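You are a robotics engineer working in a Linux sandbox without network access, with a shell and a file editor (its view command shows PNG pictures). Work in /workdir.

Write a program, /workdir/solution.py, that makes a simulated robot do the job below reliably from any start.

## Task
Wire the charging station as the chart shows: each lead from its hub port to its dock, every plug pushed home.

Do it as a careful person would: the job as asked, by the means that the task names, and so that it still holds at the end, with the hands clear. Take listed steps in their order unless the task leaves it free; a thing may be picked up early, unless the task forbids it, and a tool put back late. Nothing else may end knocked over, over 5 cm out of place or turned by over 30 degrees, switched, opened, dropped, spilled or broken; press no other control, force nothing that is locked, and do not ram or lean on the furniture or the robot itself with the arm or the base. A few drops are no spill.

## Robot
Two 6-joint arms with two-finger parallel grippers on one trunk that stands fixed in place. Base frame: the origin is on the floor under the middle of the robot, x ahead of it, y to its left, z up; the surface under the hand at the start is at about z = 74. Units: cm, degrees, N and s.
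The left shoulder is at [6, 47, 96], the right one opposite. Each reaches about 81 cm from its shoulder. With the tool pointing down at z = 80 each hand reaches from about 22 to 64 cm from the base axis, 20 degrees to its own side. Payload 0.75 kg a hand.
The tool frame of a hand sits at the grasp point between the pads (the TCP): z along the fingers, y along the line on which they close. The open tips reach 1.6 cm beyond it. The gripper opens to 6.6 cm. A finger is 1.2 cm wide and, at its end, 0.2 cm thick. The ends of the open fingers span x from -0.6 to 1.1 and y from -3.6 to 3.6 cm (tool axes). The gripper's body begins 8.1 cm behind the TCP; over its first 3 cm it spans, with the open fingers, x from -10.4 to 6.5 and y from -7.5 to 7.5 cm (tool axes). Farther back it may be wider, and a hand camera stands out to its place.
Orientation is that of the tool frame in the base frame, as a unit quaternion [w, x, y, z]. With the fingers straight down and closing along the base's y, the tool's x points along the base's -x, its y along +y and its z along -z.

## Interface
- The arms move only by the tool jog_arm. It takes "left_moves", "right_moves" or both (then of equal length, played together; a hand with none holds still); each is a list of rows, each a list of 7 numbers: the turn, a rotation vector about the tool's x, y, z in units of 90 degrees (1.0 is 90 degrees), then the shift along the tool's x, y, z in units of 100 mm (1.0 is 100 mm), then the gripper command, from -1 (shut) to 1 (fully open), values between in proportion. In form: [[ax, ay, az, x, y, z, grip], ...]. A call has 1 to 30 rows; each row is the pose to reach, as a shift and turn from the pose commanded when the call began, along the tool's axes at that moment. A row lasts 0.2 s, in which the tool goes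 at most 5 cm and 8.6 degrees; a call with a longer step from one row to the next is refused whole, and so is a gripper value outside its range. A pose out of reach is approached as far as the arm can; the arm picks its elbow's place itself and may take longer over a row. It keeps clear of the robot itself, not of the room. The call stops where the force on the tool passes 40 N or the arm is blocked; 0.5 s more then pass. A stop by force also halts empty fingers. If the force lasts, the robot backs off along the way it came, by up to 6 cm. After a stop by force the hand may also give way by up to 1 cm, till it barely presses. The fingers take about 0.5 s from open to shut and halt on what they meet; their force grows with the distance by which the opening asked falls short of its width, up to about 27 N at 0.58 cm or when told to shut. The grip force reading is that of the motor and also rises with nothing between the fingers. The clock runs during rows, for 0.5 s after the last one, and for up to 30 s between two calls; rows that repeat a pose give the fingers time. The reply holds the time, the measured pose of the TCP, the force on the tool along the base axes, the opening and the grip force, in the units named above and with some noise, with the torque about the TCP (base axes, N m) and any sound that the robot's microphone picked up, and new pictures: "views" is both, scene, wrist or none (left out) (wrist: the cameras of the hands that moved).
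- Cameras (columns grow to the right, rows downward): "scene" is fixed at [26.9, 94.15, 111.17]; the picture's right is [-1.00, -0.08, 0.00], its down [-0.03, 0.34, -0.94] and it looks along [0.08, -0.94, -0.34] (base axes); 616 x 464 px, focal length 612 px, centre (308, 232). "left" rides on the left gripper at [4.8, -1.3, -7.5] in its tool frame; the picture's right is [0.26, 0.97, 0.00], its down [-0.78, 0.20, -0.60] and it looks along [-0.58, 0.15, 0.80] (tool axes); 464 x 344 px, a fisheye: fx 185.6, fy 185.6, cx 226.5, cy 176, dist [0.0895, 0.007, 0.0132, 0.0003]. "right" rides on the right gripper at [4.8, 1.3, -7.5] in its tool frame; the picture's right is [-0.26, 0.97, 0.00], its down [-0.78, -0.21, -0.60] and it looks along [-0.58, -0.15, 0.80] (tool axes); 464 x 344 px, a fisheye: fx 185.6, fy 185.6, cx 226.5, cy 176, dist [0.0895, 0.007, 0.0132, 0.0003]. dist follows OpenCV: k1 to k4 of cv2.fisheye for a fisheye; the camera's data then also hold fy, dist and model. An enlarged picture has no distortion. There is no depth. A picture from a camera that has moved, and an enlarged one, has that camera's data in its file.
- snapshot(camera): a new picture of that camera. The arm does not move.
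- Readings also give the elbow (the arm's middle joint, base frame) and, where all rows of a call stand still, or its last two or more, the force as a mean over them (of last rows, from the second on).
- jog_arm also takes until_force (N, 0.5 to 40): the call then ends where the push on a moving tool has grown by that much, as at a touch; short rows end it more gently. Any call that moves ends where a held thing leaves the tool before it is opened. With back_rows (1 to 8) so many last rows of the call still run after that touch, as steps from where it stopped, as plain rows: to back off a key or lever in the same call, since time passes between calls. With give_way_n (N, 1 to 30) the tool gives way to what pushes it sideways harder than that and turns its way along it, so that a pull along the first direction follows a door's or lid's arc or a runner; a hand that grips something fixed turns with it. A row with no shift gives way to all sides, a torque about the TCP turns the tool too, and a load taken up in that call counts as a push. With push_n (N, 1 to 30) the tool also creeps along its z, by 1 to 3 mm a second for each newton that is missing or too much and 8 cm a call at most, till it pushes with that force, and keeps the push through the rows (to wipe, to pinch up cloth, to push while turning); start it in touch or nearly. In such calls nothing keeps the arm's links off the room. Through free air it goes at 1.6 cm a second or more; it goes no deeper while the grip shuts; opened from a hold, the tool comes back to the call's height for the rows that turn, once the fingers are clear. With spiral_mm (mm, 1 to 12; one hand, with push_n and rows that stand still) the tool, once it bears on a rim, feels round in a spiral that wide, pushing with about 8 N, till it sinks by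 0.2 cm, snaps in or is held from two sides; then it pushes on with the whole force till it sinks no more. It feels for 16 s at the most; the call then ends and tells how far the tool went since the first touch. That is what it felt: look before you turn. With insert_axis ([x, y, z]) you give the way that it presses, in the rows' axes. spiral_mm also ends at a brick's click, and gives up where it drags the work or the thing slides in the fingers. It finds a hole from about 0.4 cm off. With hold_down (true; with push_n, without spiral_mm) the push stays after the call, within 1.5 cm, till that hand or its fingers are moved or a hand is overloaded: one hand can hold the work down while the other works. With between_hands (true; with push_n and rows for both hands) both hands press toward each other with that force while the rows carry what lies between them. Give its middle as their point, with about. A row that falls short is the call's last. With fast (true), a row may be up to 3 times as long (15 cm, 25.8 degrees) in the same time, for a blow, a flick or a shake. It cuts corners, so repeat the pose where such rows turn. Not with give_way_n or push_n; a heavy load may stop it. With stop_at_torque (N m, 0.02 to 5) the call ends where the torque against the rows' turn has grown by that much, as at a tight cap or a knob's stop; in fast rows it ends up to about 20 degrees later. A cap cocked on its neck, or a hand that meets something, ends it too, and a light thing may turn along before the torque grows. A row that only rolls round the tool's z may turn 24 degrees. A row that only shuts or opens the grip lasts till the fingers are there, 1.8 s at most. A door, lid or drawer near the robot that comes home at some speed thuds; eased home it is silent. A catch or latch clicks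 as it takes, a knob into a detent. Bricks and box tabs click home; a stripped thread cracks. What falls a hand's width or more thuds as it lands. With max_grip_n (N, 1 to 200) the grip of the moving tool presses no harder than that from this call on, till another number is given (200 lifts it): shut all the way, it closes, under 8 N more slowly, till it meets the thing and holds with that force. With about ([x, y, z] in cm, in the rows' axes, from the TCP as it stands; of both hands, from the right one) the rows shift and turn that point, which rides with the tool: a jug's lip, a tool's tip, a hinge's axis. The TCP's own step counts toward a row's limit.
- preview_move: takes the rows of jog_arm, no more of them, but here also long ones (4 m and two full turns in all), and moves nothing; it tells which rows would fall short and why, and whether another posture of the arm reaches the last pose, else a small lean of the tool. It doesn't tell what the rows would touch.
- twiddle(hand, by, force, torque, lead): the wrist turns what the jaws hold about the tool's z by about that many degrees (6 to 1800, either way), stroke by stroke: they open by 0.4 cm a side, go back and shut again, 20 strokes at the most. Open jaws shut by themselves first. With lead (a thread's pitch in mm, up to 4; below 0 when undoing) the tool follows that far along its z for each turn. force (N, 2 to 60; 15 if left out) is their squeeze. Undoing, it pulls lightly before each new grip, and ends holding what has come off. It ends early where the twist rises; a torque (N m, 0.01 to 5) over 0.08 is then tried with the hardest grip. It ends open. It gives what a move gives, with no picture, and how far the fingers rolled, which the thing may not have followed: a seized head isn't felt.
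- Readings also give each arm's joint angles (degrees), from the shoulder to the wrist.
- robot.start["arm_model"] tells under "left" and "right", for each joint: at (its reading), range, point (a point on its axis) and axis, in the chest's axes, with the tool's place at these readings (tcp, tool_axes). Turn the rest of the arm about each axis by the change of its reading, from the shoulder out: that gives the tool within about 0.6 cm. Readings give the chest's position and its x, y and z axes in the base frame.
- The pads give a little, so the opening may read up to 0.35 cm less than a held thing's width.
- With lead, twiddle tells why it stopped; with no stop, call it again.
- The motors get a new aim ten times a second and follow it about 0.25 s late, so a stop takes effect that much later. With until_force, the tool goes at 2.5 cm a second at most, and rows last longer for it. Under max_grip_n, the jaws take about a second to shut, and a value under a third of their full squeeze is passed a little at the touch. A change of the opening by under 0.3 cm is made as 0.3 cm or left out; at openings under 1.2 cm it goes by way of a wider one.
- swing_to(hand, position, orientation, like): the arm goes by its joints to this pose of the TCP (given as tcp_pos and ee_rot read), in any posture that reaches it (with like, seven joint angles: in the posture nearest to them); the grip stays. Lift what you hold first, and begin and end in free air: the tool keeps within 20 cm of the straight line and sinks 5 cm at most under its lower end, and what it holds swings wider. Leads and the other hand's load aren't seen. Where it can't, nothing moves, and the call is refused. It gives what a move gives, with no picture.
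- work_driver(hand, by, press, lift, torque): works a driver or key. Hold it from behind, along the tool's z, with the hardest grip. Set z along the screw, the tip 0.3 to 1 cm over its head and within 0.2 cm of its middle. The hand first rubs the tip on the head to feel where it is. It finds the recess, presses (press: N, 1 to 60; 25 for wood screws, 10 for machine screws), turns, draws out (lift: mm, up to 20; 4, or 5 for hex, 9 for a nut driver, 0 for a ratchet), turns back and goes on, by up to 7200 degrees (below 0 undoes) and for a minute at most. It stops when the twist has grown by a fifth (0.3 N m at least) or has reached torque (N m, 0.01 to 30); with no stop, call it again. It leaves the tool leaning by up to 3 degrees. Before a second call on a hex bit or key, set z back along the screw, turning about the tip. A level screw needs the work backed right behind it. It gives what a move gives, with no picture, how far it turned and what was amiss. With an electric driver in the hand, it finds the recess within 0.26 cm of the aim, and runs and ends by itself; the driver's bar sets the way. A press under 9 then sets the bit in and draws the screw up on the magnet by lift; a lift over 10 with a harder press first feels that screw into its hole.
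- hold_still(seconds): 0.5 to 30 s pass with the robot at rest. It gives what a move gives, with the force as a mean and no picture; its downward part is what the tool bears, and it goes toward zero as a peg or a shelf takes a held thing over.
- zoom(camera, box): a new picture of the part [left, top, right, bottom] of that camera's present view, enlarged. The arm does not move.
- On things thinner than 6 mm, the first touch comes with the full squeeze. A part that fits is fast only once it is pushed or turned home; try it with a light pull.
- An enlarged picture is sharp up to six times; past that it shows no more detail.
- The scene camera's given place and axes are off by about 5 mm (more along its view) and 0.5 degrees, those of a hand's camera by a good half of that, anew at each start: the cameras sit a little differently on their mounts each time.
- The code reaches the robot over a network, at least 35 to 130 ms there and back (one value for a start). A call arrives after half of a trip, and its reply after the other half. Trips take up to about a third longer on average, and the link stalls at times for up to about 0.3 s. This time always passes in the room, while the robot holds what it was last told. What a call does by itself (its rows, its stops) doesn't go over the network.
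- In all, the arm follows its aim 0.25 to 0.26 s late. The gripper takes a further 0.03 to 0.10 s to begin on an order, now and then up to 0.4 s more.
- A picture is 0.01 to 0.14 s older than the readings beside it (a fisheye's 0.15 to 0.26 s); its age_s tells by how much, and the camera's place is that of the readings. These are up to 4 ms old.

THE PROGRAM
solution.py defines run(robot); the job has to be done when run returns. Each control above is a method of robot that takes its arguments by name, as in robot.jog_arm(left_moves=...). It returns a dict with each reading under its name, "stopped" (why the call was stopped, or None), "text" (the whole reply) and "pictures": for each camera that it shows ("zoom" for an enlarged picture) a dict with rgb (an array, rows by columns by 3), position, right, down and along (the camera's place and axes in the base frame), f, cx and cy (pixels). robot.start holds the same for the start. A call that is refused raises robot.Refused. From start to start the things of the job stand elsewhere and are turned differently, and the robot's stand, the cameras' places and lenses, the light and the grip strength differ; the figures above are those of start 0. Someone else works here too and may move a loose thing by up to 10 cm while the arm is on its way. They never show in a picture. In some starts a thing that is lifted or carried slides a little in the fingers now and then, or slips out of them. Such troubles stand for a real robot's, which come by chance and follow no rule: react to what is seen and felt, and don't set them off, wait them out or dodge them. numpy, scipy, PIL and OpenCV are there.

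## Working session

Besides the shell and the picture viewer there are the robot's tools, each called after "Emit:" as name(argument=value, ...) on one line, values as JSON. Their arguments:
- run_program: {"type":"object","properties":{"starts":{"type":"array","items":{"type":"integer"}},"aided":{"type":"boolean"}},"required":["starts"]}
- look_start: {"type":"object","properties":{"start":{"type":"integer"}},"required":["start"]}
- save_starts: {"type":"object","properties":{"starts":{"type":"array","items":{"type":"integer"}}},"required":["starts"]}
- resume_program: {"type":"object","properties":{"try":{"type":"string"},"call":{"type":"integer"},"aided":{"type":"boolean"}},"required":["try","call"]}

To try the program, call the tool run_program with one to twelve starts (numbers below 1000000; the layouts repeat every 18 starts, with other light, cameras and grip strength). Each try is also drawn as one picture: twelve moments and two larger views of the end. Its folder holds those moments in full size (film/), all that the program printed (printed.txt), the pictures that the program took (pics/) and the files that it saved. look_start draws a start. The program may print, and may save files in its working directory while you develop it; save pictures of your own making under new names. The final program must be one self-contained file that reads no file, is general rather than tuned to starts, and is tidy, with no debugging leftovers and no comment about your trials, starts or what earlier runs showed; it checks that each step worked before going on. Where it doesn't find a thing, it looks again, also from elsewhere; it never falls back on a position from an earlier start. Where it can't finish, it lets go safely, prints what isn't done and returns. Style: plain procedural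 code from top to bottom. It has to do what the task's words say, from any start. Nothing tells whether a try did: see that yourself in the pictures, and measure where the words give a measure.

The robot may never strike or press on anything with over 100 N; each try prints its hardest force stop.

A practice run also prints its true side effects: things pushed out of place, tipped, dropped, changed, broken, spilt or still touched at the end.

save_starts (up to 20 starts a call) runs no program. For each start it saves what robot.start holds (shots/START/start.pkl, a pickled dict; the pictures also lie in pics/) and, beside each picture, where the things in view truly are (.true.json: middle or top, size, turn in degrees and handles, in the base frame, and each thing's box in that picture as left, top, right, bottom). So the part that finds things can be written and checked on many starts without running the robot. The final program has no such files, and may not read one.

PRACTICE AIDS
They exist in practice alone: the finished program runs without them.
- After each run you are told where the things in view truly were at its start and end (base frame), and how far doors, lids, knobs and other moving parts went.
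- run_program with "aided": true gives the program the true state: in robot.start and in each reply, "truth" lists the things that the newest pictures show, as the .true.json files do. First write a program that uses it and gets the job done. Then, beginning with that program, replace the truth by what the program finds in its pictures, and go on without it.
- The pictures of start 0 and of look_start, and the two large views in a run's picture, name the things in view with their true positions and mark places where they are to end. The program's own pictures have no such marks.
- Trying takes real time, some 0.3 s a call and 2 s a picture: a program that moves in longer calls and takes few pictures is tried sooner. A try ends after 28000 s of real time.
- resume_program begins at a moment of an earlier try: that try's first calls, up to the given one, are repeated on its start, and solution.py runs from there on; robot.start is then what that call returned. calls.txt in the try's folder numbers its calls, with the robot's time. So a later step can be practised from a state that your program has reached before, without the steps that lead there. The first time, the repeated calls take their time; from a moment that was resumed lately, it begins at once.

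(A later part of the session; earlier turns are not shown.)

```bash
cd /workdir && wc -l src/*.py && cat src/p1.py
```

```text
   42 src/debug.py
  332 src/p1.py
  247 src/p2.py
  132 src/p3.py
  172 src/p4.py
  588 src/p5.py
 1513 total
"""Wire the charging station as its chart shows.

The hand cameras find the hub, the docks and the chart. Each plug is then picked off the table,
lined up with its port by eye and pushed home. Lengths are in cm, angles in degrees, forces in N.
"""
from functools import partial
from itertools import product
from types import SimpleNamespace

import cv2
import numpy as np
from scipy.ndimage import gaussian_filter, gaussian_filter1d, map_coordinates
from scipy.optimize import least_squares, linear_sum_assignment
from scipy.spatial.transform import Rotation

TABLE = 74.0
UP = np.array([0.0, 0.0, 1.0])

# The arm: its links, and for each joint the half width of its friction band, the usual offset
# of that band from the command, and its stiffness in N m per degree.
UPPER_ARM, FOREARM, HAND_LENGTH, CRANK = 30.594, 30.0, 20.0, 11.31
FRICTION = np.array([0.15, 0.78, 0.28, 0.22, 0.15, 0.15])
SAG = np.array([0.0, 0.68, 0.0, 0.0, 0.3, 0.0])
STIFFNESS = np.array([1.47, 4.6, 3.8, 1.17, 5.0, 0.15])
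LOWEST, HIGHEST = np.array([[-170, -100, 14, -170, -100, -174], [170, 69.7, 175, 170, 125, 174]])
WAIST_TORQUE = 1000.0
FULL_GAP = 6.6
# A finger in the tool frame, with y counted from its pad: the outline of its tip as the hand
# camera sees it, and its whole hull.
FINGERTIP = np.array([(1.08, 1.03, 0), (0.82, 0.16, 1.6), (0.82, 0, 1.6), (-0.19, 0, 1.6), (-0.75, 0.15, 0)])
FINGER = np.vstack([FINGERTIP, [(-2.7, 0.68, -5.5), (-2.7, 3, -5.5), (2.6, 0.55, -3.9), (2.4, 2.7, -3.7),
                                (3.1, 0.75, -5.5), (3.1, 3, -5.5), (2.7, 0.75, -6.6), (2.7, 3, -6.6)]])

# A plug's frame sits at the front of its body, with x toward the tip. Bodies are length, width
# and height; ports are half width and half height.
BODY = dict(wide=(2.8, 1.7, 1.0), slim=(2.8, 1.3, 0.9), barrel=(2.8, 1.15, 1.15))
BODY.update({kind + ' on edge': (length, height, width) for kind, (length, width, height) in BODY.items() if width > height})
TIP = dict(wide=0.9, slim=0.6, barrel=1.0)
PORT = dict(wide=(0.663, 0.289), slim=(0.48, 0.181), barrel=(0.325, 0.325))
PORT_HEIGHT = 2.4
FACE = 0.1
HUB_PORTS = (6.0, 2.0, -2.0, -6.0)

# For each lead its hue, and the mix of red, green and blue that sets it off from grey.
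HUE = dict(red=356.0, orange=22.0, yellow=48.0, green=142.0)
TINT = dict(red=(1, -0.7, -0.3), orange=(1, -0.3, -0.7), yellow=(0.6, 0.4, -1), green=(-0.8, 1, -0.2))

MOST_TRIES = 10


class Setback(Exception):
    """A step did not work out; the hands are cleared and it may be tried again."""


# ---------------------------------------------------------------- geometry

def turn(axes, angles):
    return Rotation.from_euler(axes, angles, degrees=True).as_matrix()


def rotvec(R):
    return Rotation.from_matrix(R).as_rotvec(degrees=True)


def from_rotvec(v):
    return Rotation.from_rotvec(v, degrees=True).as_matrix()


def angle_between(R0, R1):
    return np.linalg.norm(rotvec(R0.T @ R1))


def heading_of(R):
    return np.degrees(np.arctan2(R[1, 0], R[0, 0]))


def tool_axes(pitch, heading=0.0):
    """The tool pointing down, with the fingers tipped forward by pitch."""
    return turn('ZY', [heading, 180 - pitch])


def blend(start, end, share):
    (p0, R0), (p1, R1) = start, end
    return p0 + (p1 - p0) * share, R0 @ from_rotvec(rotvec(R0.T @ R1) * share)


def unit(v):
    return v / (np.linalg.norm(v, axis=-1, keepdims=True) + 1e-9)


def robust(misfit):
    """Misfits made to count for less and less beyond 1."""
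    return np.sign(misfit) * np.sqrt(np.log1p(misfit ** 2))


# ---------------------------------------------------------------- arms

def joints_for(hand, p, R):
    wrist = p - HAND_LENGTH * R[:, 2] - hand.shoulder
    elbow = np.arccos(np.clip((wrist @ wrist - UPPER_ARM ** 2 - FOREARM ** 2) / (2 * UPPER_ARM * FOREARM), -1, 1))
    lift = (np.arctan2(np.hypot(wrist[0], wrist[1]), wrist[2])
            - np.arctan2(FOREARM * np.sin(elbow), UPPER_ARM + FOREARM * np.cos(elbow)))
    waist, lift, elbow = np.degrees([np.arctan2(wrist[1], wrist[0]), lift, elbow])
    rest = Rotation.from_matrix(turn('ZY', [waist, lift + elbow]).T @ R).as_euler('ZYZ', degrees=True)
    return np.r_[waist, lift - CRANK, elbow + CRANK, rest]


def pose_for(hand, q):
    forearm = turn('ZY', [q[0], q[1] + q[2]])
    R = forearm @ turn('ZYZ', q[3:])
    upper_arm = turn('ZY', [q[0], q[1] + CRANK])
    return hand.shoulder + UPPER_ARM * upper_arm[:, 2] + FOREARM * forearm[:, 2] + HAND_LENGTH * R[:, 2], R


def leeway(hand, p, R):
    """Roughly how many degrees the arm has left at this read pose before a limit, a straight wrist,
    or the gripper's body meeting the robot's own platform."""
    q = joints_for(hand, p, R)
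    off_platform = p[0] - 9.5 * R[0, 2] + 0.4 * (p[2] - TABLE) - 24.6 - 1.5 * abs(R[0, 1]) - 3 * max(R[0, 0], 0)
    return min(70 - q[1], (q[2] - 20) / 2, 170 - q[2], (120 - abs(q[3])) / 3,
               (q[4] - 10) / 2, (122 - q[4]) / 2, (170 - abs(q[5])) / 2, 3 * off_platform)


def joint_bend(hand, q, force):
    """By how much each joint gives way under a force on the tool."""
    p = pose_for(hand, q)[0]
    levers = np.array([pose_for(hand, q + step)[0] - p for step in 0.01 * np.eye(6)]) / 0.01
    return np.degrees(levers @ force) / 100 / STIFFNESS


def take_reading(hand, reply):
    w, x, y, z = reply[hand.side + '_ee_rot']
    hand.pos = np.array(reply[hand.side + '_tcp_pos'], float)
    hand.read = Rotation.from_quat([x, y, z, w]).as_matrix()
    hand.joints = list(reply[hand.side + '_joint angles'])
    hand.gap = reply[hand.side + '_finger_gap']
    hand.squeeze = reply[hand.side + '_gripper_force']


def new_hand(robot, side):
    """The state of one hand. Its tool is truly turned by lean from where it is read, and its
    camera truly sits off by mount; both are measured from pictures."""
    shoulder = np.add(robot.start['chest position'], robot.start['arm_model'][side]['point'][1])
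    hand = SimpleNamespace(robot=robot, side=side, sign=1 if side == 'left' else -1, shoulder=shoulder,
                           opening=FULL_GAP, sag=SAG.copy(), lean=np.eye(3), usual_lean=np.eye(3),
                           mount=np.zeros(3), heard=set())
    hand.perch = np.array([37.0, 29.0 * hand.sign, TABLE + 31])
    take_reading(hand, robot.start)
    hand.aim = hand.pos, hand.read
    hand.lens = robot.start['pictures'][side]
    hand.camera_at = hand.read.T @ (hand.lens['position'] - hand.pos)
    hand.camera_axes = hand.read.T @ axes_of(hand.lens)
    return hand


def true_axes(hand):
    return hand.read @ hand.lean


def play(hand, poses, preview=False):
    """Command these poses one after the other. A stop, or a pose out of reach, raises a Setback."""
    path = [hand.aim]
    for pose in poses:
        last = path[-1]
        count = int(max(np.linalg.norm(pose[0] - last[0]) / 4.8, angle_between(last[1], pose[1]) / 8.3)) + 1
        path += [blend(last, pose, (k + 1) / count) for k in range(count)]
    for first in range(1, len(path), 30):
        p0, R0 = hand.aim
        part = path[first:first + 30]
        rows = [[*(rotvec(R0.T @ R) / 90), *(R0.T @ (p - p0) / 10), 2 * hand.opening / FULL_GAP - 1] for p, R in part]
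        moves = {hand.side + '_moves': np.array(rows).tolist()}
        if preview and 'fall short' in hand.robot.preview_move(**moves)['text']:
            note('   short', hand.robot.preview_move(**moves)['text'][:200], part[-1][0].round(1))  #D
            raise Setback('the arm cannot reach there')
        follow(hand, hand.robot.jog_arm(**moves, views='none'), part[-1])


def follow(hand, reply, aim):
    """Take in what a move toward this aim has reported."""
    take_reading(hand, reply)
    trace(hand, reply)  #D
    hand.heard |= {sound for sound in ('snap', 'pop') if sound in reply['text']}
    hand.aim = aim
    if reply['stopped'] or 'now the measured' in reply['text']:
        hand.aim = hand.pos, hand.read
        raise Setback(reply['stopped'] or 'the arm fell short')


def anchor(hand):
    """Give the present aim in absolute terms, so that errors of the relative moves do not add up."""
    p, R = hand.aim
    x, y, z, w = Rotation.from_matrix(R).as_quat().tolist()
    follow(hand, hand.robot.swing_to(hand=hand.side, position=p.tolist(), orientation=[w, x, y, z], like=hand.joints), hand.aim)


def path_to(hand, goal, step):
    """Joint angles from here to the goal: along a straight line, unless that would flip the wrist,
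    and in steps that are not too long for the tool or for a joint."""
    q = np.array([joints_for(hand, *blend((hand.pos, hand.read), goal, share)) for share in np.linspace(0, 1, 41)])
    if np.abs(np.diff(q, axis=0)).max() > 15 or q[:, 4].min() < min(12, q[0, 4], q[-1, 4]) - 1:
        q = np.linspace(q[0], q[-1], 41)
    least = max(np.linalg.norm(goal[0] - hand.pos) / step, angle_between(hand.read, goal[1]) / 7) / 40
    rows = np.r_[0, np.cumsum(np.maximum((np.abs(np.diff(q, axis=0)) / [6, 6, 7, 12, 12, 12]).max(1), least + 1e-9))]
    marks = np.linspace(0, rows[-1], int(rows[-1]) + 2)
    return np.column_stack([np.interp(marks, rows, angles) for angles in q.T])


def go(hand, p, R, step=3.5, rest=0):
    """Bring the tool to a pose. Each joint is aimed past its friction, whose band is learned on the way."""
    goal = np.asarray(p, float), R @ hand.lean.T
    q = path_to(hand, goal, step)
    way = np.sign(np.diff(q, axis=0))
    aims = np.where(np.ptp(q, axis=0) < 0.06, joints_for(hand, *hand.aim), q[1:] - hand.sag + way * FRICTION).clip(LOWEST, HIGHEST)
    play(hand, [pose_for(hand, aim) for aim in [*aims] + [aims[-1]] * rest], preview=len(aims) > 4 or leeway(hand, *goal) < 3)
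    reached = joints_for(hand, hand.pos, hand.read)
    offset = reached - aims[-1]
    moved = (reached - q[-2]) * way[-1] > 0.15
    hand.sag = np.where(moved, 0.4 * hand.sag + 0.6 * (offset + way[-1] * FRICTION),
                        np.clip(hand.sag, offset - FRICTION, offset + FRICTION)).clip(-2, 2)


def press(hand, p, R, force):
    """Tense the arm at a pose so that the tool presses straight along this force."""
    R = R @ hand.lean.T
    q = joints_for(hand, p, R)
    way = np.sign(joints_for(hand, p + 0.1 * unit(force), R) - q)
    play(hand, [pose_for(hand, np.clip(q - hand.sag + way * FRICTION + joint_bend(hand, q, force), LOWEST, HIGHEST))])


def relax(hand):
    play(hand, [pose_for(hand, joints_for(hand, hand.pos, hand.read) - hand.sag)] * 2)


def set_fingers(hand, opening):
    hand.opening = opening
    play(hand, [hand.aim] * 3)


# ---------------------------------------------------------------- cameras

def axes_of(camera):
    u, _, vt = np.linalg.svd(np.column_stack([camera['right'], camera['down'], camera['along']]))
    return u @ vt


def fisheye_radius(angle, dist):
    return angle * np.polyval([*dist[::-1], 1], angle ** 2)


def project(pic, points):
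    v = (np.asarray(points, float) - pic.at) @ pic.axes
    if pic.dist is None:
        scale = 1 / np.maximum(v[..., 2], 0.1)
    else:
        radius = np.hypot(v[..., 0], v[..., 1]) + 1e-9
        scale = fisheye_radius(np.arctan2(radius, v[..., 2]), pic.dist) / radius
    return pic.centre + pic.f * scale[..., None] * v[..., :2]


def rays(pic, pixels):
    v = (np.asarray(pixels, float) - pic.centre) / pic.f
    radius = np.linalg.norm(v, axis=-1, keepdims=True) + 1e-9
    if pic.dist is None:
        angle = np.arctan(radius)
    else:
        angles = np.linspace(0, 1.6, 800)
        angle = np.interp(radius, fisheye_radius(angles, pic.dist), angles)
    return np.concatenate([np.sin(angle) * v / radius, np.cos(angle)], -1) @ pic.axes.T


def sample(image, pixels, outside=0):
    pixels = pixels.astype(np.float32)
    return cv2.remap(image.astype(np.float32), pixels[..., 0], pixels[..., 1], cv2.INTER_LINEAR,
                     borderValue=(outside,) * 3)


def camera_model(hand, lens, at, axes):
    """A camera that is read at this place, put where it truly is."""
    fix = true_axes(hand) @ hand.read.T
    return SimpleNamespace(at=hand.pos + fix @ (at - hand.pos) + true_axes(hand) @ hand.mount, axes=fix @ axes,
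                           f=lens['f'], centre=np.array([lens['cx'], lens['cy']]),
                           dist=lens['dist'] if lens.get('model') == 'fisheye' else None)


def on_finger(hand, points, side):
    return (points + [0, hand.gap / 2, 0]) * [1, side, 1]


def develop(hand, shot):
    """A picture with its true camera, its colours balanced, and masks of the leads and the fingers."""
    pic = camera_model(hand, shot, shot['position'], axes_of(shot))
    pic.raw = shot['rgb'].astype(np.float32)
    some = pic.raw[::4, ::4].reshape(-1, 3)
    grey = some[(some.max(1) > 70) & (some.max(1) < 250) & (np.ptp(some, axis=1) < 0.3 * some.max(1))]
    cast = np.median(grey / grey.mean(1, keepdims=True), 0) if len(grey) > 100 else np.ones(3, np.float32)
    pic.rgb = pic.raw / cast
    hue, saturation, value = cv2.split(cv2.cvtColor(cv2.GaussianBlur(pic.rgb, (0, 0), 0.8) / 255, cv2.COLOR_RGB2HSV))
    chroma = saturation * value
    apart = {colour: np.abs((hue - h + 180) % 360 - 180) for colour, h in HUE.items()}
    nearest = np.min(list(apart.values()), 0)
    pic.lead, pic.strength = {}, {}
    for colour in HUE:
        mask = (apart[colour] <= nearest) & (nearest < 35) & (chroma > 0.035)
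        vivid = chroma[mask & (saturation > 0.4) & (chroma > 0.08)]
        usual = np.percentile(vivid, 75) if len(vivid) > 30 else 0.4
        pic.strength[colour] = mask * (saturation + chroma / usual)
        pic.lead[colour] = (pic.strength[colour] > 0.82) & (saturation > 0.2)
    pic.finger = {}
    for side in (-1, 1):
        corners = project(pic, hand.pos + on_finger(hand, FINGER, side) @ true_axes(hand).T)
        pic.finger[side] = np.zeros(hue.shape, np.uint8)
        cv2.fillConvexPoly(pic.finger[side], cv2.convexHull(corners.clip(-5000, 5000).astype(np.int32)), 1)
    leads = (np.any(list(pic.lead.values()), 0) & (chroma > 0.18)).astype(np.uint8)
    leads = cv2.morphologyEx(leads, cv2.MORPH_OPEN, np.ones((3, 3), np.uint8))
    pic.hidden = cv2.dilate(leads | pic.finger[-1] | pic.finger[1], np.ones((7, 7), np.uint8))
    keep(hand, shot, pic)  #D
    return pic


def wide_view(hand):
    return develop(hand, hand.robot.snapshot(camera=hand.side)['pictures'][hand.side])


def close_view(hand, point, size):
    """An enlarged picture of a square of that many pixels round a point."""
    camera = camera_model(hand, hand.lens, hand.pos + hand.read @ hand.camera_at, hand.read @ hand.camera_axes)
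    limit = np.array(hand.lens['rgb'].shape[1::-1]) - size
    corner = np.clip(project(camera, point) - size / 2, 0, limit)
    reply = hand.robot.zoom(camera=hand.side, box=np.r_[corner, corner + size].tolist())
    return develop(hand, reply['pictures']['zoom'])
```

```bash
cd /workdir && cat src/p4.py
```

```text
# ---------------------------------------------------------------- reach

def grip_for(kind, pitch, back=1.6):
    """A plug's pose in the tool frame, held that far behind its front with the tips level with its underside."""
    R = tool_axes(pitch)
    above = BODY[kind][2] / 2 - 0.5 * abs(np.sin(np.radians(pitch)))
    return FINGERTIP[2:4].mean(0) + R.T @ [back, 0, above], R.T


def tool_for(p, R, grip):
    axes = R @ grip[1].T
    return p - axes @ grip[0], axes


def room_at(hand, p, R, grip, lean=None):
    """The arm's leeway when it holds a plug at this pose, and just above it."""
    tool, axes = tool_for(p, R, grip)
    axes = axes @ (hand.lean if lean is None else lean).T
    return min(leeway(hand, tool, axes), leeway(hand, tool + 8 * UP, axes))


def best_pitch(room, liked=30, pitches=range(5, 50, 5)):
    """The pitch nearest to the liked one at which room(pitch) is ample, and that room."""
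    return max(((pitch, room(pitch)) for pitch in pitches), key=lambda o: min(o[1], 6) - 0.04 * abs(o[0] - liked))


def rise(hand, height):
    if hand.pos[2] < height - 1:
        p, R = np.r_[hand.pos[:2], height], true_axes(hand)
        go(hand, p, R, step=2.5)


def park(hand):
    """Bring the open hand to its own side, high up, from where it overlooks the leads."""
    if np.linalg.norm(hand.pos - hand.perch) > 3:
        rise(hand, TABLE + 9)
        hand.opening, hand.lean = FULL_GAP, hand.usual_lean
        go(hand, hand.perch, tool_axes(-5))
        anchor(hand)


def make_way(hands, worker):
    for hand in hands:
        if hand is not worker:
            park(hand)


def nearer(hands, y):
    return min(hands, key=lambda hand: abs(hand.shoulder[1] - y))


# ---------------------------------------------------------------- survey of the station

def look_down_on(hand, spot, offset, size):
    """Look at a place on the row from in front and above."""
    eye = spot + offset
    pitch, room = best_pitch(lambda pitch: min(leeway(hand, at, tool_axes(pitch) @ hand.lean.T) for at in (eye, spot - [3, 0, 0])))
    while leeway(hand, eye, tool_axes(pitch) @ hand.lean.T) < 1 and np.linalg.norm(eye - spot) < 25:
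        eye = eye + unit(hand.shoulder - eye)
    go(hand, eye, tool_axes(pitch), rest=2)
    return close_view(hand, spot + [1.5, 0, 0], size)


def study(hands, hand, box, kinds):
    """Look at a box from near by, and note its place and the hand's lean there. Tells if it is a box."""
    make_way(hands, hand)
    hub = kinds == ['wide']
    for offset in ([-3, 0, 11], [-6, 2 * hand.sign, 12]):
        pic = look_down_on(hand, box.p, offset, 210 if hub else 160)
        fits = [(score, port_clearness(pic, p, R, kind), kind, p, R) for kind in kinds
                for score, p, R in find_boxes(pic, kind, box.p, 3.5, 7 if hub else 3.5, 10 if hub else 4)]
        if fits:
            score, clear, kind, p, R = max(fits, key=lambda fit: fit[0] + 0.05 * min(fit[1], 8))
            fit_edges(pic, box_edges(kind), p, R, (2,)); show(pic, 'study')  #D
            note('study', hand.side, kind, p.round(2), rotvec(R).round(1), round(score, 2), round(clear, 1))  #D
            if score > 0.62 and clear > 3:
                box.kind, box.label = kind, dock_label(pic, p, R)
                box.p = box.at[hand.side] = straighten(hand, p, R, np.eye(3))
                box.lean[hand.side] = hand.lean
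                return True
    return False


def new_box(p):
    return SimpleNamespace(p=np.r_[p[:2], TABLE + PORT_HEIGHT], at={}, lean={})


def find_hub(hands):
    for x, y in [(x, y) for x in (52, 44, 60) for y in (6, -8, 20, -22)]:
        hand, spot = nearer(hands, y), np.array([x, y, TABLE + PORT_HEIGHT])
        make_way(hands, hand)
        pic = look_down_on(hand, spot, [-7, 0, 17], 230)
        fits = find_boxes(pic, 'wide', spot, 10, 13, 8)
        show(pic, 'hub')  #D
        if fits and fits[0][0] > 0.45:
            hub = new_box(fits[0][1])
            if study(hands, hand, hub, ['wide']):
                return hub
    raise Setback('the hub was not found')


def find_docks(hands, hub):
    """Walk along the row on both sides of the hub, and again in other steps while docks are missing."""
    docks = []
    for first_step, stride in ((20, 15), (16, 10)):
        for way in (1, -1):
            y = hub.p[1] + way * first_step
            while abs(y) < 62 and len(docks) < len(HUB_PORTS):
                hand, spot = nearer(hands, y), np.r_[hub.p[0], y, TABLE + PORT_HEIGHT]
                make_way(hands, hand)
                pic = look_down_on(hand, spot, [-5, 0, 15], 190)
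                fits = find_boxes(pic, 'barrel', spot, 5, 9, 8)
                show(pic, 'walk')  #D
                y += way * stride
                for score, p, _ in sorted(fits, key=lambda fit: way * fit[1][1] // 8 - fit[0]):
                    free = abs(p[1] - hub.p[1]) > 12 and all(abs(p[1] - dock.p[1]) > 8 for dock in docks)
                    if score > 0.55 and free:
                        dock = new_box(p)
                        if study(hands, nearer(hands, p[1]), dock, ['slim', 'barrel']):
                            docks.append(dock)
                            y = dock.p[1] + way * stride
    if len(docks) < len(HUB_PORTS):
        raise Setback('not all docks were found')
    return docks


def read_chart(hands, hub, docks):
    """For each lead's colour the number of its hub port, from 0, and its dock."""
    for y, pitch in ((8, 55), (-4, 55), (20, 50), (-18, 50), (6, 65), (6, 42)):
        hand = nearer(hands, y)
        make_way(hands, hand)
        rise(hand, TABLE + 18)
        go(hand, [hub.p[0] - 10, y, TABLE + 30], tool_axes(pitch), rest=2)
        middle = np.array([hub.p[0] + 23, y, TABLE + 13])
        for size in (250, 200):
            pic = close_view(hand, middle, size)
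            bars = chart_bars(pic, hub.p[0])
            rows = chart_rows(pic, bars) if len(bars) == len(HUE) else None
            show(pic, 'chart')  #D
            if rows:
                scores = np.array([[likeness(label, dock.label) for dock in docks] for _, label in rows.values()])
                lines, chosen = linear_sum_assignment(-scores)
                note('chart', [(c, int(rows[c][0]), round(docks[k].p[1])) for c, k in zip(rows, chosen)], scores[lines, chosen].round(2))  #D
                if np.sort(scores[lines, chosen])[1] > 0.72:
                    return {colour: (rows[colour][0], docks[k]) for colour, k in zip(rows, chosen)}
            if bars:
                middle = pic.at + np.mean([right for _, right in bars.values()], 0)
    raise Setback('the chart could not be read')


def plan_jobs(hands, hub, docks, wiring):
    """One job for each plug: where its port is for each hand that may serve it."""
    places = np.array([box.p for box in [hub] + docks])
    axes = turn('z', -np.degrees(np.arctan(np.polyfit(places[:, 1], places[:, 0], 1)[0])))
    note('row heading', heading_of(axes).round(1))  #D
    jobs = []
    for colour, (number, dock) in sorted(wiring.items(), key=lambda item: item[1][0]):
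        ends = []
        for box, across, name in ((hub, HUB_PORTS[number], f'hub port {number + 1}'), (dock, 0.0, 'its dock')):
            ports = {side: p + across * axes[:, 1] for side, p in box.at.items()}
            levers = {hand.side: abs(ports[hand.side][1] - hand.shoulder[1]) for hand in hands if hand.side in ports}
            able = [hand for hand in hands if levers.get(hand.side, 999) <= max(min(levers.values()), 48)]
            edges = box_edges(box.kind) - np.r_[0, across, 0, 0, across, 0, 0, 0, 0, 0]
            ends.append(SimpleNamespace(name=f'the {colour} lead in {name}', colour=colour, kind=box.kind, axes=axes,
                                        edges=edges, port=ports, lean=dict(box.lean), lever=levers, hands=able,
                                        p=box.p + across * axes[:, 1], home=False, user=None, tries=0, spots=[],
                                        relays=None, turn=None))
        ends[0].mate, ends[1].mate = ends[1], ends[0]
        jobs += ends
    return jobs
```

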